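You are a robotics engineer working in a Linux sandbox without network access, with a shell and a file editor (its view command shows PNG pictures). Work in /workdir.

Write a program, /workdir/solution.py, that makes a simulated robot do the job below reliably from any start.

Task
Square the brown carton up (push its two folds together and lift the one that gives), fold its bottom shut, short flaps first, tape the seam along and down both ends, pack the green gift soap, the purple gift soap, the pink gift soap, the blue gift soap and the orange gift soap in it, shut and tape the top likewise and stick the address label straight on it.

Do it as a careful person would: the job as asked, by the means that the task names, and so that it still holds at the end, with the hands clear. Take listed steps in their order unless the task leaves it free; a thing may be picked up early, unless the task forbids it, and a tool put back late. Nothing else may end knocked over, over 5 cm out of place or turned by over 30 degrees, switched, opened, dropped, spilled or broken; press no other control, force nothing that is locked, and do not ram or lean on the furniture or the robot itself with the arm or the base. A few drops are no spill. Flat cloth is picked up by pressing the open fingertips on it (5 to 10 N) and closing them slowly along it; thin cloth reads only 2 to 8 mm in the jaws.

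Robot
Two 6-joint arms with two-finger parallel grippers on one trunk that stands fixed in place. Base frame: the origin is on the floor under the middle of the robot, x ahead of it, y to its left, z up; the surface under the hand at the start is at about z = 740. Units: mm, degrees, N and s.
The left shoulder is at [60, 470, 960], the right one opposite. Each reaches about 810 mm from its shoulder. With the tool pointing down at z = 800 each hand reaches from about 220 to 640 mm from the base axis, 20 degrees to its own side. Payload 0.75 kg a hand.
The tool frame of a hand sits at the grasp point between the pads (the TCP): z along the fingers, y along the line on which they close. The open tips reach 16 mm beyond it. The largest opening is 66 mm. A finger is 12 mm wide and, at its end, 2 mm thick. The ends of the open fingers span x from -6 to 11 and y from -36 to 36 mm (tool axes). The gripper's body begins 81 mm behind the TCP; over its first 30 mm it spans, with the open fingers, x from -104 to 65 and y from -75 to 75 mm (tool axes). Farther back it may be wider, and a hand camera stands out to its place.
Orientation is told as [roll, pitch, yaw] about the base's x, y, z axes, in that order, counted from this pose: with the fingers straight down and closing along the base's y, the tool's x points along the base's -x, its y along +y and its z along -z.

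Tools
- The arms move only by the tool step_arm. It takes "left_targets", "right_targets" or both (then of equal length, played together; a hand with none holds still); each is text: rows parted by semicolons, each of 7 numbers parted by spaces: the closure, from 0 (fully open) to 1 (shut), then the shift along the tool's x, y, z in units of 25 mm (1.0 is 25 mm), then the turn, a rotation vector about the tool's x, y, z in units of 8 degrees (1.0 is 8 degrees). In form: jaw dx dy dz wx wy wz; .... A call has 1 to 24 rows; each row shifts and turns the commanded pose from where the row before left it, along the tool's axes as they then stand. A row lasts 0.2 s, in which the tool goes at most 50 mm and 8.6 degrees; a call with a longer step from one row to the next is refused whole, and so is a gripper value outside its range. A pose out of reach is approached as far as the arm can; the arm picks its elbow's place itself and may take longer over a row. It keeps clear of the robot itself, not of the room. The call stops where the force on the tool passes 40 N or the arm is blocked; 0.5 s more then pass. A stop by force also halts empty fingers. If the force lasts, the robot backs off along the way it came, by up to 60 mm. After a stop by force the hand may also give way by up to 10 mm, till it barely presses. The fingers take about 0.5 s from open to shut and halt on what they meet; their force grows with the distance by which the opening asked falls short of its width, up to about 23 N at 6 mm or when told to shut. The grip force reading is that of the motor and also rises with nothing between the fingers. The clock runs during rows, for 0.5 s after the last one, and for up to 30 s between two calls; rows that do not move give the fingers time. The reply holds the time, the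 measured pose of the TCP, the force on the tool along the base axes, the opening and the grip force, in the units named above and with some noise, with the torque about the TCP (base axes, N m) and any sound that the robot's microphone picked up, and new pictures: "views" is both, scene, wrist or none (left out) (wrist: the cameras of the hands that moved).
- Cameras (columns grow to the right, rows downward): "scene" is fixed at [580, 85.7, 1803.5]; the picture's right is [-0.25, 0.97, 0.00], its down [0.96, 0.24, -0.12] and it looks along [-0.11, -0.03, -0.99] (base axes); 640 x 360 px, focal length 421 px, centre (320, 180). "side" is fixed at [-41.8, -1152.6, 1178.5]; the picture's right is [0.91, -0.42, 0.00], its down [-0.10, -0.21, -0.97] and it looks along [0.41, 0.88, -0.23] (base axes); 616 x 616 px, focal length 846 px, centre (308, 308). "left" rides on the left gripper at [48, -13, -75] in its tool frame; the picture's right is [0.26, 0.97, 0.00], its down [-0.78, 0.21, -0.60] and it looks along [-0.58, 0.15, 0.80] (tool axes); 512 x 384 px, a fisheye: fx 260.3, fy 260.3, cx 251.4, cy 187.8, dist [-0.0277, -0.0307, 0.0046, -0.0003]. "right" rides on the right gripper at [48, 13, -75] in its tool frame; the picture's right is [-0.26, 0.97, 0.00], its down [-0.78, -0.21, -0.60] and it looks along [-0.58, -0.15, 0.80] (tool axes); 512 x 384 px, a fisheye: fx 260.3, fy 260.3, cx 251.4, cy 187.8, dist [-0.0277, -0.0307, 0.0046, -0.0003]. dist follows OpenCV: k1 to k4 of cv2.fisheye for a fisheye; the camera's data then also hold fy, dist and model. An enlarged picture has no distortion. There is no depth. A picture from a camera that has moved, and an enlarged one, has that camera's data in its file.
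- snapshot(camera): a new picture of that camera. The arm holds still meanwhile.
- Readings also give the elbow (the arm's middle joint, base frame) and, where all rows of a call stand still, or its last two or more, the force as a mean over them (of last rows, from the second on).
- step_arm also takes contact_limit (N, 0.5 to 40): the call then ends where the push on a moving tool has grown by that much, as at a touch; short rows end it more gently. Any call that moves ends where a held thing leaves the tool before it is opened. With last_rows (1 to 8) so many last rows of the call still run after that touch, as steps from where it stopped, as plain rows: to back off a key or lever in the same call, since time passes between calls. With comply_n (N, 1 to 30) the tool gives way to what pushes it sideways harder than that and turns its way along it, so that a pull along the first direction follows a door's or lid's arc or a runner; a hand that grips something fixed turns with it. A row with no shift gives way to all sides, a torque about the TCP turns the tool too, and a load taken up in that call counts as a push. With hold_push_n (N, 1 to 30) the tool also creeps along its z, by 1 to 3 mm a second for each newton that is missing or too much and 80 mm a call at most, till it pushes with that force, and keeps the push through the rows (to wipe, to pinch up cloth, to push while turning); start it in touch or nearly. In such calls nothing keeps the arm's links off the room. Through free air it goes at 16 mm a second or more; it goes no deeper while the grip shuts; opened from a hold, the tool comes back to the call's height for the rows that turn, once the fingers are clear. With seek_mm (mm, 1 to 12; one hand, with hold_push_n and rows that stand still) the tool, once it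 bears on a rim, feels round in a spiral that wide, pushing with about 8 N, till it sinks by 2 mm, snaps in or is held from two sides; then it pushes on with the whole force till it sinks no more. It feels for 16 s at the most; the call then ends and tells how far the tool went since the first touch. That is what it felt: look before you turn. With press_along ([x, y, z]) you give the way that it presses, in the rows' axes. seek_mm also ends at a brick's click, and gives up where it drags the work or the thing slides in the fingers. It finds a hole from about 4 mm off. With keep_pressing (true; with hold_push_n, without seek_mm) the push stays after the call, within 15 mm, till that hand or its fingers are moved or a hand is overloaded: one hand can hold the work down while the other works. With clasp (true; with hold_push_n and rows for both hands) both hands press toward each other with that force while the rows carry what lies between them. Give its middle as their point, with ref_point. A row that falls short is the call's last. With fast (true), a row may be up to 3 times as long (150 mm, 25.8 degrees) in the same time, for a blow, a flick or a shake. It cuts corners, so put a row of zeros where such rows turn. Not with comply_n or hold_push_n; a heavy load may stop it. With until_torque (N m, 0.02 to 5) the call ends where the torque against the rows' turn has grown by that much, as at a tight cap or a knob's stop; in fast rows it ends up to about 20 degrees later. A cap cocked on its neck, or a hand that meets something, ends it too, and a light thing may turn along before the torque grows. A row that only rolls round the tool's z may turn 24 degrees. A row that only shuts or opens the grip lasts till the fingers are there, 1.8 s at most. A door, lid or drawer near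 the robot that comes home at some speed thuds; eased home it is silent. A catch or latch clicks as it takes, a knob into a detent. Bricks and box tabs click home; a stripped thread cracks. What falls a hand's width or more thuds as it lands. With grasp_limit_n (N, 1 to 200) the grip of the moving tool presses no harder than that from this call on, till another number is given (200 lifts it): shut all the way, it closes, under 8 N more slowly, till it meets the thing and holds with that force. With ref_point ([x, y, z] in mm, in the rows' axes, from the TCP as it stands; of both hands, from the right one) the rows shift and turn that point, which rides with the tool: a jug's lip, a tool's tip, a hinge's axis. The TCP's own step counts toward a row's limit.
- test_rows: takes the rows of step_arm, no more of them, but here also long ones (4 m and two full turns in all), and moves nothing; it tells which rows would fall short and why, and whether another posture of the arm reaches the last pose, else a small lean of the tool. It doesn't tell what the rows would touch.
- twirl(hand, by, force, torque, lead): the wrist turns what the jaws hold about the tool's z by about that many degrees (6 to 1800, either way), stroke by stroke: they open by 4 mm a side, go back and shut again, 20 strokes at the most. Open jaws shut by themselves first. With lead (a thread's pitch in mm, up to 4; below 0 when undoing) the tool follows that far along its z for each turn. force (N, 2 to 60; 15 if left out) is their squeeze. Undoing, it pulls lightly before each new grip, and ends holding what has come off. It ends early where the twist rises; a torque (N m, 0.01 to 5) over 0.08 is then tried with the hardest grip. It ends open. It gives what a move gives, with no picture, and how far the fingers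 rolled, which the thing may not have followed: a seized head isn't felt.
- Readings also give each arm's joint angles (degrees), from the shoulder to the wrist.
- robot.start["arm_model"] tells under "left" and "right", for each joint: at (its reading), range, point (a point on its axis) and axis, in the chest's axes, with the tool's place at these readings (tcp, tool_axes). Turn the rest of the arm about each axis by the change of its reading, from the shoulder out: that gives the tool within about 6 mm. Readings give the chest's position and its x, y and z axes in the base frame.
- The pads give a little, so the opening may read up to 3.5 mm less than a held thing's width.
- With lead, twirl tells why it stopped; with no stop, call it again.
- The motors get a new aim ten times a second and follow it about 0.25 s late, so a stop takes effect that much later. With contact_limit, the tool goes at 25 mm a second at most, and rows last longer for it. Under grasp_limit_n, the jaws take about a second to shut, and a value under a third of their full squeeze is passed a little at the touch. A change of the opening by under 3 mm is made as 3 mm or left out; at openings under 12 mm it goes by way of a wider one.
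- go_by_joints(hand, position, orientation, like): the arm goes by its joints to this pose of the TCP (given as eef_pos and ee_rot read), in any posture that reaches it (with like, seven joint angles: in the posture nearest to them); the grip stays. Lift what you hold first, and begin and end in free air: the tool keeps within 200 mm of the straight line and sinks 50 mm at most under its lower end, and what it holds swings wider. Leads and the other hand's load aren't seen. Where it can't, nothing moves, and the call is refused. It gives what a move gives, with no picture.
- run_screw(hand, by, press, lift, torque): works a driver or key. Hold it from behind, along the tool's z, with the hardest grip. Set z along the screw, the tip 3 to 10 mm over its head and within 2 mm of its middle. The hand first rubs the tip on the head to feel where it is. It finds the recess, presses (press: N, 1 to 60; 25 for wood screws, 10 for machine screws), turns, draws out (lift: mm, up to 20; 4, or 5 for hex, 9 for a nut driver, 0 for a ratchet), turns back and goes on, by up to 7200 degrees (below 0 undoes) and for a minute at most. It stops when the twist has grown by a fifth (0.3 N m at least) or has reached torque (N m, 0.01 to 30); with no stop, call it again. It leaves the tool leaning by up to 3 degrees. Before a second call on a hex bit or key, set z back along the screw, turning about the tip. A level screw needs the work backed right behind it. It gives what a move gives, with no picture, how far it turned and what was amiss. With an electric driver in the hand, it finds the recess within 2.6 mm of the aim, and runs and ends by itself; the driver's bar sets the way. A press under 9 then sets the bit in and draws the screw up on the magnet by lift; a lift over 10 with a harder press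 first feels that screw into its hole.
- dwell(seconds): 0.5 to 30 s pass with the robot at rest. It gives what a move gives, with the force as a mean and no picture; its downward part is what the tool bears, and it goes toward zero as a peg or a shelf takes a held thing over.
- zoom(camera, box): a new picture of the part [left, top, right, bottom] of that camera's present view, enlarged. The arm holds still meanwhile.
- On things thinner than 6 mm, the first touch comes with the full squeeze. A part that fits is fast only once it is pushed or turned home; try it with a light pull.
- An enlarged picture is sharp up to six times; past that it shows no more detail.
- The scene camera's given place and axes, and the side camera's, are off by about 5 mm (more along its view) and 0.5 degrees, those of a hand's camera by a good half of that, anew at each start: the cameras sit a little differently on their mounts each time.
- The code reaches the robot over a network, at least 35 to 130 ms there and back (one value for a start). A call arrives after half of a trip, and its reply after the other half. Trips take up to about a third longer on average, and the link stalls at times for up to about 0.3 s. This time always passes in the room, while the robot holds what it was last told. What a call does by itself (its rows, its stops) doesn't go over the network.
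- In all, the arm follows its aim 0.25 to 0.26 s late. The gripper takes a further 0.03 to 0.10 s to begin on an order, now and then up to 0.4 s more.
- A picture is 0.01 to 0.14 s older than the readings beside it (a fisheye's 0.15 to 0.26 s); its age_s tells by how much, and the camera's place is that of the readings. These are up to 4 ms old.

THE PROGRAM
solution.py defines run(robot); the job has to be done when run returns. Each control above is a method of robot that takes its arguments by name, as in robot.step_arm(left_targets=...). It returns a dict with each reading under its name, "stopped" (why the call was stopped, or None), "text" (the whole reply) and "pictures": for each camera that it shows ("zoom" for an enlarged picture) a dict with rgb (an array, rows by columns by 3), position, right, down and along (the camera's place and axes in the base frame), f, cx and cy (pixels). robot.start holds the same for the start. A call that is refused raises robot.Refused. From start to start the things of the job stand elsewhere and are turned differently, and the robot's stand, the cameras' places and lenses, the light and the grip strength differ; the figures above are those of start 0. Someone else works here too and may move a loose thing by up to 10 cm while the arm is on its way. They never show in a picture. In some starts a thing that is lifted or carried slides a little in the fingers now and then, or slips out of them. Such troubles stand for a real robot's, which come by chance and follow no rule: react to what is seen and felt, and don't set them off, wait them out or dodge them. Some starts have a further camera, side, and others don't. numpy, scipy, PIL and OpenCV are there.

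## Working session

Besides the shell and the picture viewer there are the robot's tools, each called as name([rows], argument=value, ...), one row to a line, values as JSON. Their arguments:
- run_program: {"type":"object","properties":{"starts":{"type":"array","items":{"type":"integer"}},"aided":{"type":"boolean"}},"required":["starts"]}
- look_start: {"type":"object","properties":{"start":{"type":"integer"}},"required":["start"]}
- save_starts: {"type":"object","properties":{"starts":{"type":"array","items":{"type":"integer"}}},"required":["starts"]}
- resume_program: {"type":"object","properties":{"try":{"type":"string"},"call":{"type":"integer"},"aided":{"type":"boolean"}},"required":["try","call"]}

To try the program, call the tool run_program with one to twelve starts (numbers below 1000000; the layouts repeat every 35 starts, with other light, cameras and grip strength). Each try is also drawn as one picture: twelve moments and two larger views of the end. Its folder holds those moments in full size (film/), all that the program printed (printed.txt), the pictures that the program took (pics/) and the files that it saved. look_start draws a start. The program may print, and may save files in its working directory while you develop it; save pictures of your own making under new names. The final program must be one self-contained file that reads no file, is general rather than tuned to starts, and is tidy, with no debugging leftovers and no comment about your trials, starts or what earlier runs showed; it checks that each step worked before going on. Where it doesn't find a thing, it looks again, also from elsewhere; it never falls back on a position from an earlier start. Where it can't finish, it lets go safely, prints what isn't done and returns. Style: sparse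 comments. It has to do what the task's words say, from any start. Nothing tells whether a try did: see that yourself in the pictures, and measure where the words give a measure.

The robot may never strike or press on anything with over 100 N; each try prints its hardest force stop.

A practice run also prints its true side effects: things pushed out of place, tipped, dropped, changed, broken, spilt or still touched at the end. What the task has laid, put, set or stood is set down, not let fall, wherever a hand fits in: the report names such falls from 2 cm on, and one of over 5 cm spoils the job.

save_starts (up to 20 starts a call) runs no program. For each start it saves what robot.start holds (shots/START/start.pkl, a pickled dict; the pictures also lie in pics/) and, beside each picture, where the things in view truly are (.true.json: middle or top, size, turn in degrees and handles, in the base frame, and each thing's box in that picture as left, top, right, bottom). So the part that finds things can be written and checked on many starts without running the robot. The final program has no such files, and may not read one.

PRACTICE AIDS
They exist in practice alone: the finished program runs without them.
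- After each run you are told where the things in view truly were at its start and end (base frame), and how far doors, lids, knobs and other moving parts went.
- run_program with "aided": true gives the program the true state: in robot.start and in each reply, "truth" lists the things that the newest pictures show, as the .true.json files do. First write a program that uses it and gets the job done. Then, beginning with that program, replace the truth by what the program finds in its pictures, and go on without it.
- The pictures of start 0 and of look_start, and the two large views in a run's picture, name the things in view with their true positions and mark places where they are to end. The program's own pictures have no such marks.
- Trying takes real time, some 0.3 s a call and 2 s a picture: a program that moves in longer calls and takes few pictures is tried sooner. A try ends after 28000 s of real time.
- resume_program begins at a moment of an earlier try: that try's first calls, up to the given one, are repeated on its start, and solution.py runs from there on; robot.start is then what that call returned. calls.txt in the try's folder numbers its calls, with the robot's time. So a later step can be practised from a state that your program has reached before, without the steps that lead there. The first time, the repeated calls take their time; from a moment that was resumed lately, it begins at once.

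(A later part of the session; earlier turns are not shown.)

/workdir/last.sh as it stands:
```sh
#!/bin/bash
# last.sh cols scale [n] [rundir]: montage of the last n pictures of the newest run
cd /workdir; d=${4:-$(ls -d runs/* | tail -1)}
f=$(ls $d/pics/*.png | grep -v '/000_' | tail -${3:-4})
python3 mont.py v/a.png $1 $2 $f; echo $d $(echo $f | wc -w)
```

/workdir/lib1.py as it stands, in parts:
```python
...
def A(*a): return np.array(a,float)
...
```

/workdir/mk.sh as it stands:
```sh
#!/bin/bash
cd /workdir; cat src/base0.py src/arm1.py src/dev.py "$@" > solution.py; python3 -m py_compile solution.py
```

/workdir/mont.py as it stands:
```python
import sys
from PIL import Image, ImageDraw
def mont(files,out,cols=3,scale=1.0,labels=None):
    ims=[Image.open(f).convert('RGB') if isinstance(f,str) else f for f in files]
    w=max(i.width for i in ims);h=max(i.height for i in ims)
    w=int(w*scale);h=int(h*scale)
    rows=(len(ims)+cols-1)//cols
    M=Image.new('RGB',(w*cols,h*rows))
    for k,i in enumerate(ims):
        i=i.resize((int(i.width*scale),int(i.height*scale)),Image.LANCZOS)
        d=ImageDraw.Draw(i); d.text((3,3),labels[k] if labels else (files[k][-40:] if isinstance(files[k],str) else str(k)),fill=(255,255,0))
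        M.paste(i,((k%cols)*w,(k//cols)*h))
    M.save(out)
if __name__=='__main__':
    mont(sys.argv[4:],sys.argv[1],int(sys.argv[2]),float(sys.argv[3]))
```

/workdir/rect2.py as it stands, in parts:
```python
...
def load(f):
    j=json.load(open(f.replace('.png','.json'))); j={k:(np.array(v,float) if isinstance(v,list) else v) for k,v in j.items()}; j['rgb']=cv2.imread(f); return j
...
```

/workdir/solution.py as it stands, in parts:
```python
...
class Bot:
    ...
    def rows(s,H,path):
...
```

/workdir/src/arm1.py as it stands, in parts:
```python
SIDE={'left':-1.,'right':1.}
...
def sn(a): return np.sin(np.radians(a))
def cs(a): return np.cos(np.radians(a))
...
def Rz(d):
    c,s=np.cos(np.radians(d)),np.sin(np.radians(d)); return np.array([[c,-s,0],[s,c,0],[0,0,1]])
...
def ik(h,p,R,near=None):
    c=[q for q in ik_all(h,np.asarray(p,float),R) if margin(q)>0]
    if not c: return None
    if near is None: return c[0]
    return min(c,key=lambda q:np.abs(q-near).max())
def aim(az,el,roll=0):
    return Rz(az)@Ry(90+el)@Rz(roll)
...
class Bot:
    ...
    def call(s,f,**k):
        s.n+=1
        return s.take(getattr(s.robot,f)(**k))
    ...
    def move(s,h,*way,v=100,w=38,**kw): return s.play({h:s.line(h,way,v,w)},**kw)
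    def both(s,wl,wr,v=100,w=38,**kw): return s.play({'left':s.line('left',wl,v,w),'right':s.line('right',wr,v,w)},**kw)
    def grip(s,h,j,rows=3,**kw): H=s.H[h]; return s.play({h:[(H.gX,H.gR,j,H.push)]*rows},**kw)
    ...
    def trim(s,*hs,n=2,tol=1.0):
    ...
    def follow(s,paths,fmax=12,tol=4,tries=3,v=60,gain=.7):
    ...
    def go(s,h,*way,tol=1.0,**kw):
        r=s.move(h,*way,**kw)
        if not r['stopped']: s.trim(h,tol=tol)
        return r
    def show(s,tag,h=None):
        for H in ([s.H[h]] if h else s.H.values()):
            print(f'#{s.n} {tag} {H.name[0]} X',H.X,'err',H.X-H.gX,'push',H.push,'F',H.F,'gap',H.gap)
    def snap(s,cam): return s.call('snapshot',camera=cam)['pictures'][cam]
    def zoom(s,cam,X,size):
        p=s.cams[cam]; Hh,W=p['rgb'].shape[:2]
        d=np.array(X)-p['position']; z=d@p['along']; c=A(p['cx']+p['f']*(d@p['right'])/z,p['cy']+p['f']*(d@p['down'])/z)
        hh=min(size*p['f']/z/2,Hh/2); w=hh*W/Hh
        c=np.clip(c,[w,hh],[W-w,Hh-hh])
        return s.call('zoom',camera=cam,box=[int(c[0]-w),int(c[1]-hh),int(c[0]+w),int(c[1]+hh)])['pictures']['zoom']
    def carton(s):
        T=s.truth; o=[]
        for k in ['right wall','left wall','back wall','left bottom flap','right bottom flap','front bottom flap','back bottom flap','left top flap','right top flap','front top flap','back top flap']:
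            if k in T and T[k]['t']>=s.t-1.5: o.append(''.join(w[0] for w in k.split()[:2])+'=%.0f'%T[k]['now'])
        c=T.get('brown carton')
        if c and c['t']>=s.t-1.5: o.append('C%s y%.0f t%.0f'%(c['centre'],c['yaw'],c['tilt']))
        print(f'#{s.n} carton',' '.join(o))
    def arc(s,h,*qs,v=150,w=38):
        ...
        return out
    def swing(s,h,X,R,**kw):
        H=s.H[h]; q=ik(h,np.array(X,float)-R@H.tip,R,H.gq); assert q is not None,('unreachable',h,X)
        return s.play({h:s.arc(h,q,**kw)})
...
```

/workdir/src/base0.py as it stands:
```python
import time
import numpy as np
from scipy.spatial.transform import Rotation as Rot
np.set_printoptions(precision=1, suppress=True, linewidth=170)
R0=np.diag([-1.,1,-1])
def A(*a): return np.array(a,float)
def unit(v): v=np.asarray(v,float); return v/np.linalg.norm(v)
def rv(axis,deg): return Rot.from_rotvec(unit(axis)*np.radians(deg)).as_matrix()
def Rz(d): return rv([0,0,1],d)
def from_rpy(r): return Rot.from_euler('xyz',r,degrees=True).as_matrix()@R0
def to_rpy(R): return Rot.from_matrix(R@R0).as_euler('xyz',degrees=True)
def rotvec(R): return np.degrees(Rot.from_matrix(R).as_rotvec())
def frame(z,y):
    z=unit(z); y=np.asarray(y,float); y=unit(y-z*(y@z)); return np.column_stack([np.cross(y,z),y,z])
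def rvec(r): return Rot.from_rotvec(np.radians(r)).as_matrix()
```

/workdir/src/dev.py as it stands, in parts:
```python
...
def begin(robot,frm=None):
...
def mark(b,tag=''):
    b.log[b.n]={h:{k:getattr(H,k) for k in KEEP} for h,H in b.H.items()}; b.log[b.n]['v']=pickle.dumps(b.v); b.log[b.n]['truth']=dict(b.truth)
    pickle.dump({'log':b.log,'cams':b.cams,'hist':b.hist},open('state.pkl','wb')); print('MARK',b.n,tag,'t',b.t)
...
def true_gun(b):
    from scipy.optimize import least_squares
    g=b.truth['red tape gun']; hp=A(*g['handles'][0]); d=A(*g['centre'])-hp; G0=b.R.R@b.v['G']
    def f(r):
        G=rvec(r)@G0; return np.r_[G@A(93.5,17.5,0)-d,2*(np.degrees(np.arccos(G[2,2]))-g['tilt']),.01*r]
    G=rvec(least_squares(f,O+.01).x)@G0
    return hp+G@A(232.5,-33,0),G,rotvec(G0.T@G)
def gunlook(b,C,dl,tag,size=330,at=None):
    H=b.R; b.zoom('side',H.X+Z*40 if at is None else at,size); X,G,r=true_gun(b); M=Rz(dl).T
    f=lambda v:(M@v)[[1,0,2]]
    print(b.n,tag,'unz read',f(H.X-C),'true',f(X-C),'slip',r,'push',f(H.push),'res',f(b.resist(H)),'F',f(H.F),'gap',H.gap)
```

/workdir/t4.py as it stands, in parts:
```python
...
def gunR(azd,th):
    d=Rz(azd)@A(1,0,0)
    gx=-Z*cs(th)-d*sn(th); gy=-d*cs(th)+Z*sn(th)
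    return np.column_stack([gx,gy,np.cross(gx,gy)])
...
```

```bash
cd /workdir && ./last.sh 2 0.7 4
```

```text
runs/059_start20 4
```

View /workdir/v/a.png

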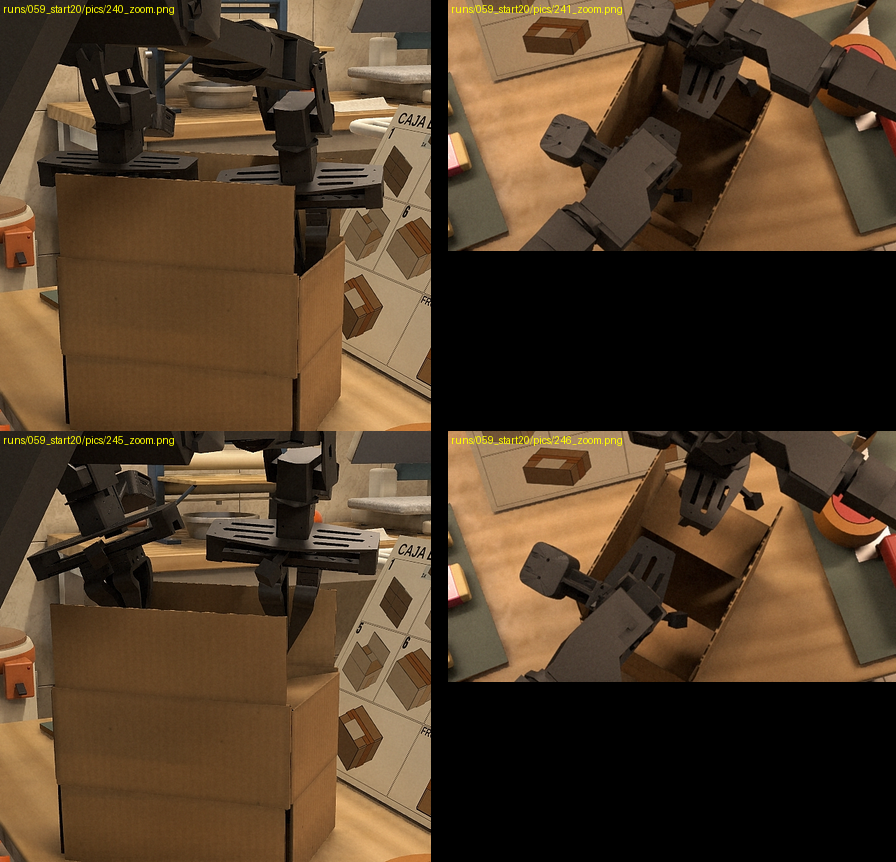

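```bash
cd /workdir
cat > src/e2.py <<'E'
def run(robot):
    b=begin(robot,('059_start20',209)); H=b.R
    C=A(422,-17,740); dl=46; u=Rz(dl)@A(0,1,0); n=Rz(dl)@A(1,0,0)
    def look(tag,X=C+Z*190,s=400):
        b.zoom('side',X,s); b.zoom('scene',X,s*.75); b.carton()
    def pose(h,a,off=3):
        s=-SIDE[h]; inw=-s*n; l=np.interp(a,[30,85],[58,48])
        X=C+s*n*77+u*20+Z*167+l*(inw*sn(a)+Z*cs(a))+off*(-inw*cs(a)+Z*sn(a))
        return X,(aim(dl+30,38) if h=='right' else aim(dl+225,38))
    b.both(*[[(b.H[h].gX+Z*90-SIDE[h]*u*40,)] for h in SIDE])
    for h in SIDE:
        X,R=pose(h,0,off=25); b.swing(h,X+Z*70-SIDE[h]*(n+u)*20,R); b.go(h,(X,)); print(b.H[h].q)
    b.follow({h:[pose(h,a) for a in np.linspace(-5,85,9)[1:]] for h in SIDE},tol=5); b.show(85); look(0)
    b.call('dwell',seconds=5)
    b.both(*[[pose(h,a)+(None,O) for a in (80,60,40)] for h in SIDE]); mark(b)
    b.both([(b.L.gX+Z*50+u*30,)],[(H.gX+Z*40-n*60-u*60,)])
    R=aim(dl-90,48); X=C+u*92+Z*169
    b.swing('left',X+Z*90,R); print(b.L.q)
    b.go('left',(X+Z*70,R,0)); b.follow({'left':[(X+Z*z,R) for z in (45,30,15,5,0)]},fmax=12,tries=2); b.move('left',(None,None,None,A(0,0,-16))); b.show('hold','left')
    hp=A(364,-334,778); G=Rz(1); R=aim(1,112,180); P=hp+G@A(28,0,-3)
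    H.tip=O
    b.swing('right',A(380,-300,980),aim(1,90,0)); b.swing('right',P+Z*130,R); print(H.q)
    b.go('right',(P+Z*60,R,.3)); b.go('right',(P,),v=40); look(0,P,250); mark(b)
    b.grip('right',1,rows=5); b.show('shut','right')
    Gt=b.v['G']=H.R.T@G; H.tip=Gt@A(204.5,-33,0); H.load=.4
    b.move('right',(H.gX+Z*40,),v=40); gunlook(b,C,dl,'lifted'); b.move('right',(H.gX+A(-60,0,200),))
    b.swing('right',C-u*190+Z*260,gunR(dl+90,0)@Gt.T); b.trim('right'); print(H.q); gunlook(b,C,dl,'upright',500); mark(b)
E
./mk.sh src/e2.py; rm -f v/a.png
```

```text
(no output)
```

resume_program(try="059_start20", call=209, aided=true)

```text
start 20: the program crashed; ended at 270 s after 0 calls; force stops 0; side effects: none; picture: runs/060_start20/film.png
truly, at the start (base frame, mm): brown carton middle [478.0, 74.0, 742.0], turned -85.0 degrees; green gift soap middle [615.0, 306.0, 764.0], turned 100.0 degrees; brown carton inside top [438.0, 70.0, 818.0], turned -85.0 degrees; purple gift soap middle [602.0, 415.0, 764.0], turned 93.0 degrees; pink gift soap middle [531.0, 296.0, 764.0], turned 95.0 degrees; blue gift soap middle [517.0, 405.0, 764.0], turned 102.0 degrees; orange gift soap middle [440.0, 340.0, 764.0], turned 99.0 degrees; address label middle [372.0, -438.0, 824.0], turned -89.0 degrees; brown carton back bottom flap middle [408.0, -83.0, 751.0], turned to 0.0 degrees (shut 90.0, open 0.0); brown carton right bottom flap middle [415.0, -118.0, 744.0], turned to -0.0 degrees (shut 90.0, open 0.0); brown carton front bottom flap middle [394.0, 66.0, 742.0], turned to 0.0 degrees (shut 90.0, open 0.0); brown carton back wall middle [491.0, -76.0, 751.0], turned to 178.0 degrees (shut 90.0, open 0.0); brown carton left bottom flap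 middle [395.0, 101.0, 748.0], turned to 0.0 degrees (shut 90.0, open 0.0); brown carton right wall middle [495.0, -111.0, 744.0], turned to 2.0 degrees (shut 90.0, open 0.0); soap board middle [524.0, 351.0, 744.0], turned 97.0 degrees; brown carton left wall middle [474.0, 109.0, 748.0], turned to 2.0 degrees (shut 90.0, open 0.0)
truly, at the end (base frame, mm): brown carton middle [477.0, 37.0, 861.0], turned 137.0 degrees; green gift soap middle [615.0, 306.0, 764.0], turned 100.0 degrees; brown carton inside top [424.0, -19.0, 901.0], turned 137.0 degrees; purple gift soap middle [602.0, 415.0, 764.0], turned 93.0 degrees; pink gift soap middle [531.0, 296.0, 764.0], turned 95.0 degrees; blue gift soap middle [517.0, 405.0, 764.0], turned 102.0 degrees; orange gift soap middle [440.0, 340.0, 764.0], turned 99.0 degrees; address label middle [372.0, -438.0, 824.0], turned -89.0 degrees; brown carton left bottom flap middle [477.0, -66.0, 895.0], turned to 103.0 degrees (shut 90.0, open 0.0); brown carton right bottom flap middle [366.0, 34.0, 894.0], turned to 103.6 degrees (shut 90.0, open 0.0); brown carton front bottom flap middle [477.0, 38.0, 945.0], turned to -1.5 degrees (shut 90.0, open 0.0); brown carton left wall middle [503.0, -93.0, 861.0], turned to 87.4 degrees (shut 90.0, open 0.0); brown carton right wall middle [340.0, 60.0, 861.0], turned to 87.4 degrees (shut 90.0, open 0.0); brown carton back bottom flap middle [366.0, -71.0, 945.0], turned to -1.4 degrees (shut 90.0, open 0.0); brown carton back wall middle [367.0, -70.0, 861.0], turned to 92.6 degrees (shut 90.0, open 0.0); brown carton left top flap middle [503.0, -93.0, 782.0], turned to 0.0 degrees (shut 90.0, open 0.0)
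truly, parts that move: brown carton back bottom flap turns from 90 (shut) to 0 (open) degrees: 0 at the start, -2.2 to 0.1 on the way, -1.4 at the end; brown carton right bottom flap turns from 90 (shut) to 0 (open) degrees: -0 at the start, -0 to 157.5 on the way, 103.6 at the end; brown carton front bottom flap turns from 90 (shut) to 0 (open) degrees: 0 at the start, -3 to 0.6 on the way, -1.5 at the end; brown carton back wall turns from 90 (shut) to 0 (open) degrees: 178 at the start, 92.5 to 178 on the way, 92.6 at the end; brown carton left bottom flap turns from 90 (shut) to 0 (open) degrees: 0 at the start, 0 to 155.7 on the way, 103 at the end; brown carton right wall turns from 90 (shut) to 0 (open) degrees: 2 at the start, 2 to 87.5 on the way, 87.4 at the end; brown carton left wall turns from 90 (shut) to 0 (open) degrees: 2 at the start, 2 to 87.5 on the way, 87.4 at the end; brown carton left top flap turns from 90 (shut) to 0 (open) degrees: 0 at the start, 0 to 0 on the way, 0 at the end
Traceback (most recent call last):
  File "solution.py", line 280, in run
    b.both(*[[(b.H[h].gX+Z*90-SIDE[h]*u*40,)] for h in SIDE])
    ~~~~~~^^^^^^^^^^^^^^^^^^^^^^^^^^^^^^^^^^^^^^^^^^^^^^^^^^^
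  File "solution.py", line 150, in both
    def both(s,wl,wr,v=100,w=38,**kw): return s.play({'left':s.line('left',wl,v,w),'right':s.line('right',wr,v,w)},**kw)
                                              ~~~~~~^^^^^^^^^^^^^^^^^^^^^^^^^^^^^^^^^^^^^^^^^^^^^^^^^^^^^^^^^^^^^^^^^^^^
  File "solution.py", line 117, in play
    paths={h:s.rows(s.H[h],v) for h,v in paths.items()}
             ~~~~~~^^^^^^^^^^
  File "solution.py", line 106, in rows
    assert q is not None,('unreachable',H.name,X,to_rpy(R))
           ^^^^^^^^^^^^^
AssertionError: ('unreachable', 'right', array([ 518.8,  -71.9, 1002.3]), array([  6.5, -15. ,  49. ]))
```

```bash
cd /workdir && ./last.sh 3 0.65 6
```

```text
runs/060_start20 1
```

View /workdir/v/a.png

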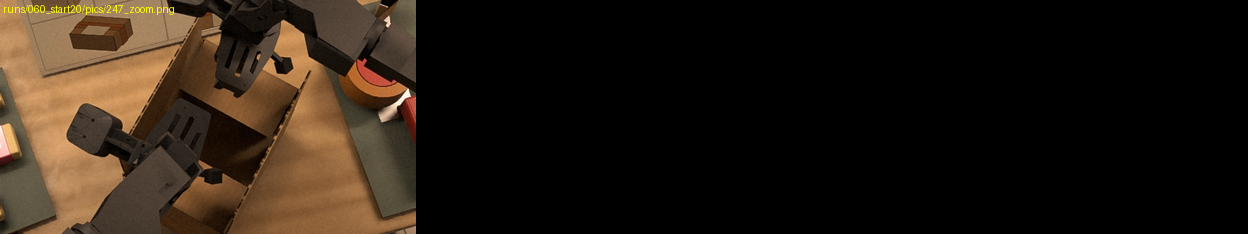

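```bash
cd /workdir && cat > dry.py <<'E'
"kinematic dry run of solution.py: catches unreachable poses and big joint steps"
import runpy,os,pickle,sys,numpy as np
os.makedirs('/tmp/dry',exist_ok=True); os.chdir('/tmp/dry')
M=runpy.run_path('/workdir/solution.py'); G=M['run'].__globals__; Bot=G['Bot']
class Fake:
    start=pickle.load(open('/workdir/shots/20/start.pkl','rb'))
def sync(H): H.p,H.R,H.q=H.gp,H.gR,H.gq
def play(s,paths,**kw):
    s.n+=1
    for h,v in paths.items():
        H=s.H[h]; rows=s.rows(H,v); Q=np.array([H.gq]+[w['gq'] for w in rows])
        m=min(G['margin'](q) for q in Q); sg=np.abs(Q[:,4]).min(); st=np.abs(np.diff(Q,axis=0)).max()
        if m<5 or sg<12 or st>20: print(f'  !line {sys._getframe(1).f_lineno}/{sys._getframe(2).f_lineno} {h} margin {m:.0f} q6 {sg:.0f} step {st:.0f}',Q[-1],rows[-1]['gp'])
        H.__dict__.update(rows[-1]); sync(H)
    return dict(stopped=None)
def call(s,f,**k):
    s.n+=1; return dict(stopped=None,pictures={'zoom':None,k.get('camera'):None},text='')
def jump(s,h,X,R,q=None):
    H=s.H[h]; p=np.array(X,float)-R@H.tip; q=G['ik'](h,p,R) if q is None else q
    assert q is not None; H.cp,H.cR,H.gp,H.gR,H.gq=p,R,p,R,q; sync(H)
Bot.play=play; Bot.call=call; Bot.jump=jump; Bot.show=lambda *a,**k:None; Bot.carton=lambda *a:None
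b0=G['begin']
def begin(robot,frm=None):
    b=b0(robot,frm)
    for H in b.H.values(): sync(H)
    return b
G['begin']=begin; G['mark']=lambda *a:None; G['gunlook']=lambda *a,**k:None
M['run'](Fake()); print('dry ok')
E
sed -i 's|    b.both(\*\[\[(b.H\[h\].gX+Z\*90-SIDE\[h\]\*u\*40,)\] for h in SIDE\])|    b.both([(b.L.gX+Z*80+u*40,)],[(H.gX+Z*75-u*15-n*20,aim(dl,62))])|' src/e2.py; ./mk.sh src/e2.py; python3 dry.py 2>&1 | tail -20
```

```text
  !line 216/282 left margin 42 q6 0 step 5 [  25.9   21.4   78.1 -128.   -63.    99.3] [ 477.8  111.2 1044.9]
[  28.9   27.6   82.  -123.3  -54.8   91.8]
[ 44.1   2.7 119.3  68.1  26.6 -86.7]
  !line 216/288 left margin 50 q6 1 step 7 [ 59.3   5.9 102.2 -19.2  32.4  27.8] [ 348.1   54.3 1010.9]
[ 59.3   5.9 102.2 -19.2  32.4  27.8]
  !line 216/292 right margin 2 q6 0 step 5 [  18.7   20.1   95.7 -173.4  -85.2   15.9] [ 392.  -333.5  905. ]
[  18.7   20.1   95.7 -173.4  -85.2   15.9]
  !line 149/185 right margin 2 q6 74 step 3 [  18.7   27.    99.9 -173.2  -74.3   14.6] [ 392.  -333.5  835. ]
  !line 149/185 right margin 2 q6 66 step 1 [  18.7   34.4  101.  -172.8  -65.8   13.5] [ 392.  -333.5  775. ]
  !line 151/294 right margin 2 q6 66 step 0 [  18.7   34.4  101.  -172.8  -65.8   13.5] [ 392.  -333.5  775. ]
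  !line 149/296 right margin 2 q6 66 step 1 [  18.7   29.3  100.5 -173.1  -71.4   14.3] [ 392.  -333.5  815. ]
  !line 149/296 right margin 2 q6 71 step 3 [  21.7    3.5   97.1 -172.3  -99.9   20.6] [ 332.  -333.5 1015. ]
  !line 216/297 right margin 3 q6 47 step 6 [ 22.7  16.8  92.7 -29.9 -47.3  30.4] [ 582.4 -171.9 1204.5]
[ 22.7  16.8  92.7 -29.9 -47.3  30.4]
dry ok
```

```bash
cd /workdir && python3 - <<'E'
s=open('src/arm1.py').read()
s=s.replace('''    def swing(s,h,X,R,**kw):
        H=s.H[h]; q=ik(h,np.array(X,float)-R@H.tip,R,H.gq)''','''    def swing(s,h,X,R,near=None,**kw):
        H=s.H[h]; q=ik(h,np.array(X,float)-R@H.tip,R,H.gq if near is None else near)''')
open('src/arm1.py','w').write(s)
s=open('src/e2.py').read()
s=s.replace("b.swing('right',A(380,-300,980),aim(1,90,0)); b.swing('right',P+Z*130,R)","b.swing('right',A(380,-300,980),aim(1,90,0),A(20,0,100,0,70,0)); b.swing('right',P+Z*130,R,A(20,0,100,0,70,-160))")
s=s.replace("    b.swing('right',C-u*190+Z*260,gunR(dl+90,0)@Gt.T);","""    q=ik('right',C-u*190+Z*260-gunR(dl+90,0)@Gt.T@H.tip,gunR(dl+90,0)@Gt.T,A(20,0,100,0,-50,0))
    way=b.arc('right',A(10,0,90,0,60,-60),q); print(np.array([np.r_[w[0],w[0]-w[1]@H.tip] for w in way[::4]]))
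    b.play({'right':way});""")
s=s.replace("b.swing(h,X+Z*70-SIDE[h]*(n+u)*20,R)","b.swing(h,X+Z*70-SIDE[h]*(n+u)*20,R,A(30,20,90,0,50,0))")
open('src/e2.py','w').write(s)
E
./mk.sh src/e2.py; python3 dry.py 2>&1 | tail -30
```

```text
[ 28.9  27.6  82.   56.7  54.8 -88.2]
[ 44.1   2.7 119.3  68.1  26.6 -86.7]
  !line 216/288 left margin 14 q6 1 step 7 [  59.3    5.9  102.2  160.8  -32.4 -152.2] [ 348.1   54.3 1010.9]
[  59.3    5.9  102.2  160.8  -32.4 -152.2]
[  18.7   20.1   95.7    6.6   85.2 -164.1]
[[ 543.  -386.6 1026.3  342.8 -334.8 1014.9]
 [ 538.1 -474.7 1070.5  387.  -342.3 1020. ]
 [ 497.  -539.1 1100.2  431.6 -354.1 1033.7]
 [ 441.2 -568.5 1106.2  474.3 -370.2 1056.2]
 [ 395.6 -560.8 1091.7  512.9 -390.1 1087.1]
 [ 442.4 -505.6 1038.6  580.3 -365.5 1103.9]
 [ 509.5 -428.   996.5  622.8 -322.5 1134.1]
 [ 567.3 -324.6  980.8  632.8 -264.2 1167.7]
 [ 578.6 -205.4  990.2  607.5 -200.9 1195.3]]
  !line 299/28 right margin 16 q6 0 step 6 [ 22.7  16.8  92.7 -29.9 -47.3  30.4] [ 582.4 -171.9 1204.5]
[ 22.7  16.8  92.7 -29.9 -47.3  30.4]
dry ok
```

```bash
cd /workdir && sed -i "s|b.swing('left',X+Z\*90,R);|b.swing('left',X+Z*90,R,A(50,0,100,0,40,0));|" src/e2.py; ./mk.sh src/e2.py; python3 dry.py 2>&1 | grep -E '!|dry|Err'; rm -f v/a.png
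```

```text
  !line 299/28 right margin 16 q6 0 step 6 [ 22.7  16.8  92.7 -29.9 -47.3  30.4] [ 582.4 -171.9 1204.5]
dry ok
```

resume_program(try="059_start20", call=209, aided=true)

```text
start 20: the program ran to its end; ended at 357 s after 63 calls; force stops 0; side effects: tape gun is still touched; parcel back bottom is still touched; parcel front bottom is still touched; picture: runs/061_start20/film.png
truly, at the start (base frame, mm): brown carton middle [478.0, 74.0, 742.0], turned -85.0 degrees; green gift soap middle [615.0, 306.0, 764.0], turned 100.0 degrees; brown carton inside top [438.0, 70.0, 818.0], turned -85.0 degrees; purple gift soap middle [602.0, 415.0, 764.0], turned 93.0 degrees; pink gift soap middle [531.0, 296.0, 764.0], turned 95.0 degrees; blue gift soap middle [517.0, 405.0, 764.0], turned 102.0 degrees; orange gift soap middle [440.0, 340.0, 764.0], turned 99.0 degrees; address label middle [372.0, -438.0, 824.0], turned -89.0 degrees; brown carton back bottom flap middle [408.0, -83.0, 751.0], turned to 0.0 degrees (shut 90.0, open 0.0); brown carton right bottom flap middle [415.0, -118.0, 744.0], turned to -0.0 degrees (shut 90.0, open 0.0); brown carton front bottom flap middle [394.0, 66.0, 742.0], turned to 0.0 degrees (shut 90.0, open 0.0); brown carton back wall middle [491.0, -76.0, 751.0], turned to 178.0 degrees (shut 90.0, open 0.0); brown carton left bottom flap middle [395.0, 101.0, 748.0], turned to 0.0 degrees (shut 90.0, open 0.0); brown carton right wall middle [495.0, -111.0, 744.0], turned to 2.0 degrees (shut 90.0, open 0.0); soap board middle [524.0, 351.0, 744.0], turned 97.0 degrees; brown carton left wall middle [474.0, 109.0, 748.0], turned to 2.0 degrees (shut 90.0, open 0.0)
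truly, at the end (base frame, mm): brown carton middle [484.0, 48.0, 861.0], turned 135.0 degrees; green gift soap middle [615.0, 307.0, 764.0], turned 100.0 degrees; brown carton inside top [429.0, -6.0, 901.0], turned 135.0 degrees; purple gift soap middle [601.0, 416.0, 764.0], turned 93.0 degrees; pink gift soap middle [531.0, 297.0, 764.0], turned 95.0 degrees; blue gift soap middle [517.0, 406.0, 764.0], turned 102.0 degrees; orange gift soap middle [439.0, 341.0, 764.0], turned 99.0 degrees; address label middle [372.0, -439.0, 824.0], turned -89.0 degrees; brown carton right bottom flap middle [374.0, 47.0, 900.0], turned to 95.1 degrees (shut 90.0, open 0.0); brown carton right wall middle [348.0, 75.0, 861.0], turned to 87.4 degrees (shut 90.0, open 0.0); brown carton back bottom flap middle [397.0, -29.0, 907.0], turned to 90.2 degrees (shut 90.0, open 0.0); red tape gun middle [641.0, -204.0, 1151.0], turned -6.0 degrees; brown carton front bottom flap middle [457.0, 21.0, 907.0], turned to 90.4 degrees (shut 90.0, open 0.0); brown carton back wall middle [370.0, -56.0, 861.0], turned to 92.6 degrees (shut 90.0, open 0.0); brown carton right top flap middle [348.0, 75.0, 782.0], turned to -0.0 degrees (shut 90.0, open 0.0); brown carton left bottom flap middle [480.0, -55.0, 901.0], turned to 94.0 degrees (shut 90.0, open 0.0)
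truly, parts that move: brown carton back bottom flap turns from 90 (shut) to 0 (open) degrees: 0 at the start, -1.4 to 90.4 on the way, 90.2 at the end; brown carton right bottom flap turns from 90 (shut) to 0 (open) degrees: -0 at the start, -0 to 103.6 on the way, 95.1 at the end; brown carton front bottom flap turns from 90 (shut) to 0 (open) degrees: 0 at the start, -1.5 to 90.4 on the way, 90.4 at the end; brown carton back wall turns from 90 (shut) to 0 (open) degrees: 178 at the start, 92.5 to 178 on the way, 92.6 at the end; brown carton left bottom flap turns from 90 (shut) to 0 (open) degrees: 0 at the start, 0 to 103 on the way, 94 at the end; brown carton right wall turns from 90 (shut) to 0 (open) degrees: 2 at the start, 2 to 87.5 on the way, 87.4 at the end; brown carton left wall turns from 90 (shut) to 0 (open) degrees: 2 at the start, 2 to 87.5 on the way, 87.4 at the end; brown carton left top flap turns from 90 (shut) to 0 (open) degrees: 0 at the start, 0 to 0 on the way, 0 at the end
[ 28.9  27.7  81.8  56.9  55.1 -88.2]
[ 44.1   2.7 119.4  68.7  26.5 -87.3]
#235 85 l X [427.3  16.  914.6] err [-0.8 -2.1  0.5] push [ 1.5 -4.4 -8.6] F [ 1.3 -1.6  7.5] gap 0.0
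#235 85 r X [387.  -24.9 917.9] err [-0.2 -0.6  3.7] push [ -1.4  -1.7 -12.3] F [-3.4 -3.6 16.6] gap 0.0
#237 carton rw=87 lw=87 bw=93 lb=94 rb=95 fb=82 bb=90 bt=4 C[483.0, 45.0, 861.0] y134 t90
MARK 239  t 307.9
[ 59.2   5.5 102.  -18.1  32.1  26.8]
#254 hold l X [355.5  46.  915.2] err [-0.3 -0.9  6.2] push [  0.   0. -16.] F [ 1.3 -0.9 16.1] gap 65.2
[  18.9   20.5   95.3    6.9   85.2 -164.4]
#263 carton rw=87 bw=93 rb=95 fb=90 bb=90 C[484.0, 48.0, 861.0] y135 t90
MARK 263  t 340.4
#264 shut r X [ 391.5 -335.2  774.1] err [-0.5 -1.7 -0.9] push [0. 0. 0.] F [0.1 1.6 4.7] gap 22.0
266 lifted unz read [-369.9 -132.1   72.6] true [-361.5 -118.1   46.3] slip [-6.  9.  5.] push [0. 0. 0.] res [ 2.3 -0.4  2.5] F [ -1.2   2.2 -11.9] gap 21.8
[[ 543.5 -384.1 1027.8  342.8 -334.8 1014.9]
 [ 539.5 -472.5 1072.   387.  -342.3 1020. ]
 [ 498.9 -537.7 1102.   431.6 -354.1 1033.7]
 [ 443.1 -568.2 1108.5  474.3 -370.2 1056.2]
 [ 396.9 -561.7 1094.2  512.9 -390.1 1087.1]
 [ 443.1 -506.5 1040.5  580.8 -365.3 1103.9]
 [ 509.9 -428.7  997.6  623.4 -322.1 1134.1]
 [ 567.7 -324.9  981.1  633.4 -263.7 1167.8]
 [ 578.8 -205.4  990.3  607.7 -200.7 1195.3]]
[ 20.3  16.8  92.6 -29.3 -48.4  25.6]
272 upright unz read [-231.8   -4.7  262.5] true [-303.6   73.1  275. ] slip [-0.2 22.1 20.6] push [0. 0. 0.] res [  9.2 -10.8   0.7] F [-10.1  10.7  -0.1] gap 25.8
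MARK 272  t 357.3
```

```bash
cd /workdir && ./last.sh 3 0.65 6
```

```text
runs/061_start20 6
```

View /workdir/v/a.png

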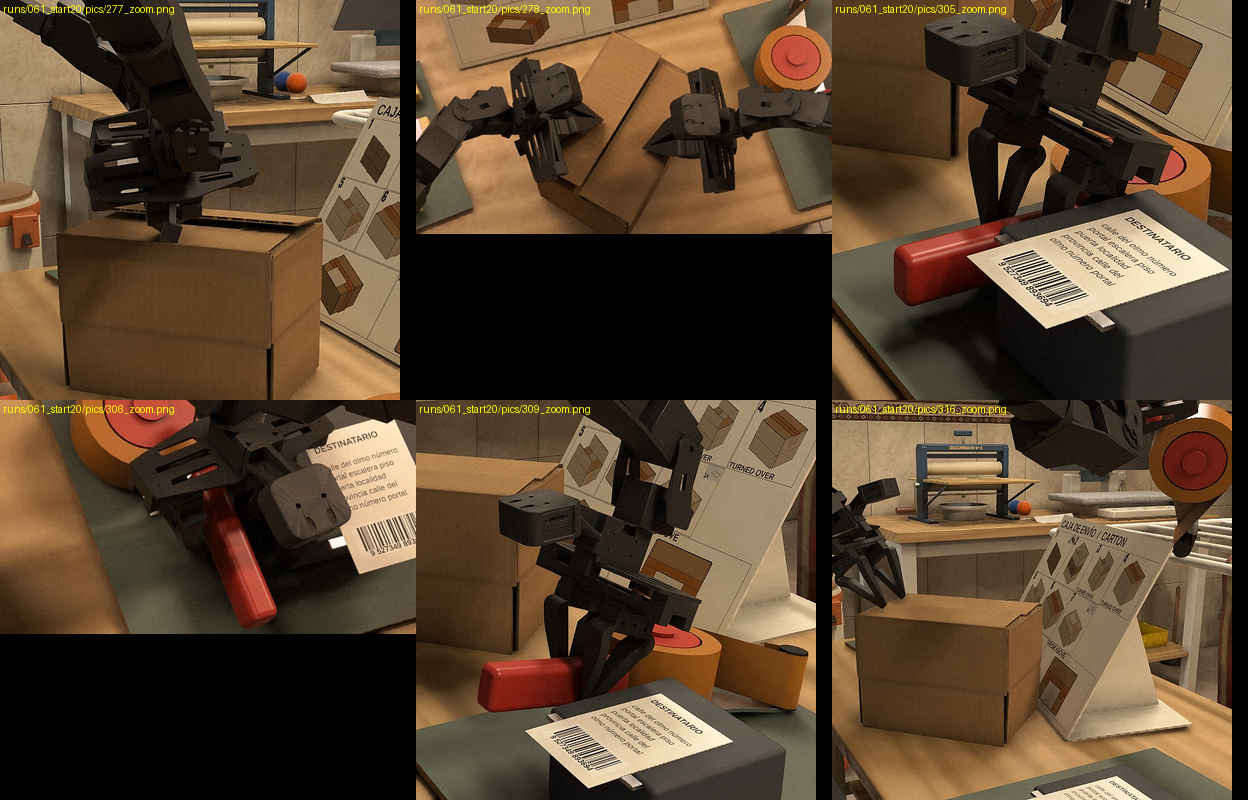

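```bash
cd /workdir && cat > src/e3.py <<'E'
def run(robot):
    b=begin(robot,('061_start20',272)); H=b.R; Gt=b.v['G']
    C=A(431,-5,740); dl=45
    b.move('right',(H.gX+A(-60,-40,-120),))
    b.zoom('side',H.p-Z*60,400); b.zoom('scene',H.p-Z*60,300); b.snap('right'); gunlook(b,C,dl,'a',160,H.p); print(b.truth['red tape gun'],H.p,H.R,H.ff,H.T)
E
./mk.sh src/e3.py; python3 dry.py 2>&1 | grep -E '!|dry|Err'; rm -f v/a.png
```

```text
dry ok
```

resume_program(try="061_start20", call=272, aided=true)

```text
start 20: the program ran to its end; ended at 360 s after 5 calls; force stops 0; side effects: tape gun is still touched; parcel back bottom is still touched; parcel front bottom is still touched; picture: runs/062_start20/film.png
truly, at the start (base frame, mm): brown carton middle [478.0, 74.0, 742.0], turned -85.0 degrees; green gift soap middle [615.0, 306.0, 764.0], turned 100.0 degrees; brown carton inside top [438.0, 70.0, 818.0], turned -85.0 degrees; purple gift soap middle [602.0, 415.0, 764.0], turned 93.0 degrees; pink gift soap middle [531.0, 296.0, 764.0], turned 95.0 degrees; blue gift soap middle [517.0, 405.0, 764.0], turned 102.0 degrees; orange gift soap middle [440.0, 340.0, 764.0], turned 99.0 degrees; address label middle [372.0, -438.0, 824.0], turned -89.0 degrees; brown carton back bottom flap middle [408.0, -83.0, 751.0], turned to 0.0 degrees (shut 90.0, open 0.0); brown carton right bottom flap middle [415.0, -118.0, 744.0], turned to -0.0 degrees (shut 90.0, open 0.0); brown carton front bottom flap middle [394.0, 66.0, 742.0], turned to 0.0 degrees (shut 90.0, open 0.0); brown carton back wall middle [491.0, -76.0, 751.0], turned to 178.0 degrees (shut 90.0, open 0.0); brown carton left bottom flap middle [395.0, 101.0, 748.0],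 turned to 0.0 degrees (shut 90.0, open 0.0); brown carton right wall middle [495.0, -111.0, 744.0], turned to 2.0 degrees (shut 90.0, open 0.0); soap board middle [524.0, 351.0, 744.0], turned 97.0 degrees; brown carton left wall middle [474.0, 109.0, 748.0], turned to 2.0 degrees (shut 90.0, open 0.0)
truly, at the end (base frame, mm): brown carton middle [483.0, 48.0, 861.0], turned 135.0 degrees; green gift soap middle [615.0, 307.0, 764.0], turned 100.0 degrees; brown carton inside top [429.0, -6.0, 901.0], turned 135.0 degrees; purple gift soap middle [601.0, 416.0, 764.0], turned 93.0 degrees; pink gift soap middle [531.0, 297.0, 764.0], turned 95.0 degrees; blue gift soap middle [517.0, 406.0, 764.0], turned 102.0 degrees; orange gift soap middle [439.0, 341.0, 764.0], turned 99.0 degrees; address label middle [372.0, -439.0, 824.0], turned -89.0 degrees; brown carton right bottom flap middle [374.0, 47.0, 900.0], turned to 95.1 degrees (shut 90.0, open 0.0); brown carton right wall middle [348.0, 75.0, 861.0], turned to 87.5 degrees (shut 90.0, open 0.0); brown carton back bottom flap middle [397.0, -29.0, 907.0], turned to 90.2 degrees (shut 90.0, open 0.0); red tape gun middle [607.0, -228.0, 1061.0], turned 19.0 degrees; brown carton front bottom flap middle [456.0, 21.0, 907.0], turned to 90.4 degrees (shut 90.0, open 0.0); brown carton back wall middle [370.0, -56.0, 861.0], turned to 92.5 degrees (shut 90.0, open 0.0); brown carton right top flap middle [348.0, 75.0, 782.0], turned to -0.0 degrees (shut 90.0, open 0.0); brown carton left bottom flap middle [480.0, -55.0, 901.0], turned to 94.0 degrees (shut 90.0, open 0.0)
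truly, parts that move: brown carton back bottom flap turns from 90 (shut) to 0 (open) degrees: 0 at the start, -1.4 to 90.4 on the way, 90.2 at the end; brown carton right bottom flap turns from 90 (shut) to 0 (open) degrees: -0 at the start, -0 to 103.6 on the way, 95.1 at the end; brown carton front bottom flap turns from 90 (shut) to 0 (open) degrees: 0 at the start, -1.5 to 90.4 on the way, 90.4 at the end; brown carton back wall turns from 90 (shut) to 0 (open) degrees: 178 at the start, 92.5 to 178 on the way, 92.5 at the end; brown carton left bottom flap turns from 90 (shut) to 0 (open) degrees: 0 at the start, 0 to 103 on the way, 94 at the end; brown carton right wall turns from 90 (shut) to 0 (open) degrees: 2 at the start, 2 to 87.5 on the way, 87.5 at the end; brown carton left wall turns from 90 (shut) to 0 (open) degrees: 2 at the start, 2 to 87.5 on the way, 87.4 at the end; brown carton left top flap turns from 90 (shut) to 0 (open) degrees: 0 at the start, 0 to 0 on the way, 0 at the end
277 a unz read [-230.1  -81.2  154.1] true [-286.9   85.5  232. ] slip [-0.4 51.6 16.8] push [0. 0. 0.] res [ 9.8 -3.2  0.1] F [-7.6  1.8  8.8] gap 25.5
{'name': 'red tape gun', 'centre': [607.0, -227.0, 1061.0], 'size': [307.0, 125.0, 58.0], 'yaw': 19.0, 'tilt': 142, 'foot_top_z': [938.0, 1185.0], 'handles': [[523.0, -239.0, 1104.0]], 't': 359.4} [ 538.1 -243.9 1100.4] [[ 0.4 -0.6  0.7]
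 [ 0.2  0.8  0.6]
 [-0.9 -0.1  0.4]] 27.9 [ 0.  -1.2 -1.1]
```

```bash
cd /workdir && ./last.sh 2 0.9 4
```

```text
runs/062_start20 4
```

View /workdir/v/a.png

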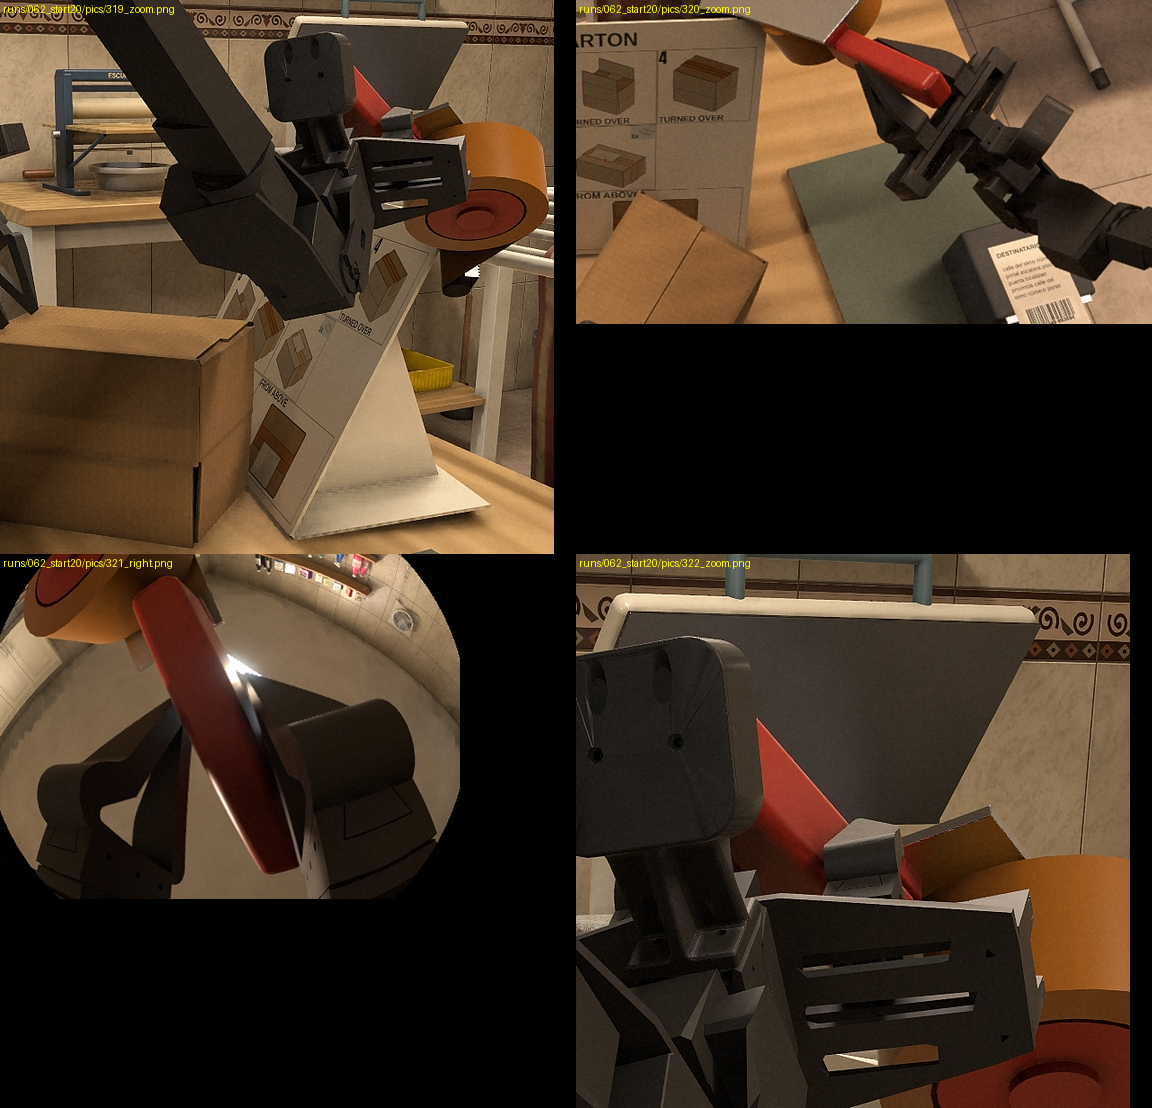

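```bash
cd /workdir
cat > src/e2.py <<'E'
def run(robot):
    b=begin(robot,('061_start20',263)); H=b.R
    C=A(431,-5,740); dl=45; u=Rz(dl)@A(0,1,0); n=Rz(dl)@A(1,0,0)
    hp=A(364,-334,778); G=Rz(1); R=aim(1,68,180); P=hp+G@A(40,0,3)
    b.move('right',(P+Z*50,),(P+Z*50,R)); b.go('right',(P,),v=40); print(H.q)
    b.grip('right',1,rows=8,grasp_limit_n=9); b.show('shut','right'); print(H.ff)
    Gt=b.v['G']=H.R.T@G; H.load=.4
    def rep(tag):
        b.zoom('side',H.p+A(60,0,0),400); X,G2,r=true_gun(b); hp=A(*b.truth['red tape gun']['handles'][0])
        print(tag,'roller in tool',H.R.T@(X-H.p),'hp',H.R.T@(hp-H.p),'slip',r,'gap',H.gap,H.ff)
    rep('shut')
    b.move('right',(P+A(10,0,70),),v=40); rep('70')
    b.move('right',(P+A(20,0,160),),v=40); rep('160')
    b.grip('right',1,rows=5,grasp_limit_n=200); rep('tight'); b.snap('right'); b.zoom('side',H.p,200); mark(b)
E
./mk.sh src/e2.py; cat >> dry.py <<'E'
E
sed -i "s|G\['gunlook'\]=|G['true_gun']=lambda b:(b.R.X,b.R.R@b.v['G'],np.zeros(3)); G['gunlook']=|" dry.py; python3 dry.py 2>&1 | grep -E '!|dry|Err'; rm -f v/a.png
```

```text
dry ok
```

resume_program(try="061_start20", call=263, aided=true)

```text
start 20: the program ran to its end; ended at 359 s after 14 calls; force stops 0; side effects: tape gun is still touched; parcel back bottom is still touched; parcel front bottom is still touched; picture: runs/063_start20/film.png
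truly, at the start (base frame, mm): brown carton middle [478.0, 74.0, 742.0], turned -85.0 degrees; green gift soap middle [615.0, 306.0, 764.0], turned 100.0 degrees; brown carton inside top [438.0, 70.0, 818.0], turned -85.0 degrees; purple gift soap middle [602.0, 415.0, 764.0], turned 93.0 degrees; pink gift soap middle [531.0, 296.0, 764.0], turned 95.0 degrees; blue gift soap middle [517.0, 405.0, 764.0], turned 102.0 degrees; orange gift soap middle [440.0, 340.0, 764.0], turned 99.0 degrees; address label middle [372.0, -438.0, 824.0], turned -89.0 degrees; brown carton back bottom flap middle [408.0, -83.0, 751.0], turned to 0.0 degrees (shut 90.0, open 0.0); brown carton right bottom flap middle [415.0, -118.0, 744.0], turned to -0.0 degrees (shut 90.0, open 0.0); brown carton front bottom flap middle [394.0, 66.0, 742.0], turned to 0.0 degrees (shut 90.0, open 0.0); brown carton back wall middle [491.0, -76.0, 751.0], turned to 178.0 degrees (shut 90.0, open 0.0); brown carton left bottom flap middle [395.0, 101.0, 748.0], turned to 0.0 degrees (shut 90.0, open 0.0); brown carton right wall middle [495.0, -111.0, 744.0], turned to 2.0 degrees (shut 90.0, open 0.0); soap board middle [524.0, 351.0, 744.0], turned 97.0 degrees; brown carton left wall middle [474.0, 109.0, 748.0], turned to 2.0 degrees (shut 90.0, open 0.0)
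truly, at the end (base frame, mm): brown carton middle [484.0, 48.0, 861.0], turned 135.0 degrees; green gift soap middle [615.0, 306.0, 764.0], turned 100.0 degrees; brown carton inside top [429.0, -6.0, 901.0], turned 135.0 degrees; purple gift soap middle [602.0, 415.0, 764.0], turned 93.0 degrees; pink gift soap middle [531.0, 296.0, 764.0], turned 95.0 degrees; blue gift soap middle [517.0, 405.0, 764.0], turned 102.0 degrees; orange gift soap middle [440.0, 340.0, 764.0], turned 99.0 degrees; address label middle [371.0, -439.0, 824.0], turned -89.0 degrees; brown carton right bottom flap middle [374.0, 47.0, 900.0], turned to 95.1 degrees (shut 90.0, open 0.0); brown carton right wall middle [348.0, 75.0, 861.0], turned to 87.4 degrees (shut 90.0, open 0.0); red tape gun middle [471.0, -317.0, 900.0], turned 4.0 degrees; brown carton back bottom flap middle [397.0, -29.0, 907.0], turned to 90.2 degrees (shut 90.0, open 0.0); brown carton front bottom flap middle [457.0, 21.0, 907.0], turned to 90.4 degrees (shut 90.0, open 0.0); brown carton back wall middle [370.0, -56.0, 861.0], turned to 92.6 degrees (shut 90.0, open 0.0); brown carton right top flap middle [348.0, 75.0, 782.0], turned to -0.0 degrees (shut 90.0, open 0.0); brown carton left bottom flap middle [480.0, -55.0, 901.0], turned to 94.0 degrees (shut 90.0, open 0.0)
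truly, parts that move: brown carton back bottom flap turns from 90 (shut) to 0 (open) degrees: 0 at the start, -1.4 to 90.4 on the way, 90.2 at the end; brown carton right bottom flap turns from 90 (shut) to 0 (open) degrees: -0 at the start, -0 to 103.6 on the way, 95.1 at the end; brown carton front bottom flap turns from 90 (shut) to 0 (open) degrees: 0 at the start, -1.5 to 90.4 on the way, 90.4 at the end; brown carton back wall turns from 90 (shut) to 0 (open) degrees: 178 at the start, 92.5 to 178 on the way, 92.6 at the end; brown carton left bottom flap turns from 90 (shut) to 0 (open) degrees: 0 at the start, 0 to 103 on the way, 94 at the end; brown carton right wall turns from 90 (shut) to 0 (open) degrees: 2 at the start, 2 to 87.5 on the way, 87.4 at the end; brown carton left wall turns from 90 (shut) to 0 (open) degrees: 2 at the start, 2 to 87.5 on the way, 87.4 at the end; brown carton left top flap turns from 90 (shut) to 0 (open) degrees: 0 at the start, 0 to 0 on the way, 0 at the end
[  27.3   18.4  131.6  -44.1   13.5 -112.2]
#268 shut r X [ 403.4 -336.7  780.5] err [-0.6 -3.4 -0.5] push [0. 0. 0.] F [ 6.2  3.6 -2.7] gap 23.0
7.3
shut roller in tool [178.8  25.   75.2] hp [-37.5  -1.  -12.4] slip [-0.  -0.   1.1] gap 23.0 7.3
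70 roller in tool [145.3  17.5 135.1] hp [-26.8   1.4 -23.8] slip [-4.8 21.3  4.4] gap 22.3 6.8
160 roller in tool [124.5  21.9 157.2] hp [-19.4   1.4 -27.3] slip [-12.5  31.5   5.8] gap 21.8 7.7
tight roller in tool [118.4  22.6 161.6] hp [-19.    1.3 -27.6] slip [-7.6 33.   4.4] gap 21.7 27.3
MARK 277  t 358.3
```

```bash
cd /workdir && ./last.sh 3 0.65 6
```

```text
runs/063_start20 6
```

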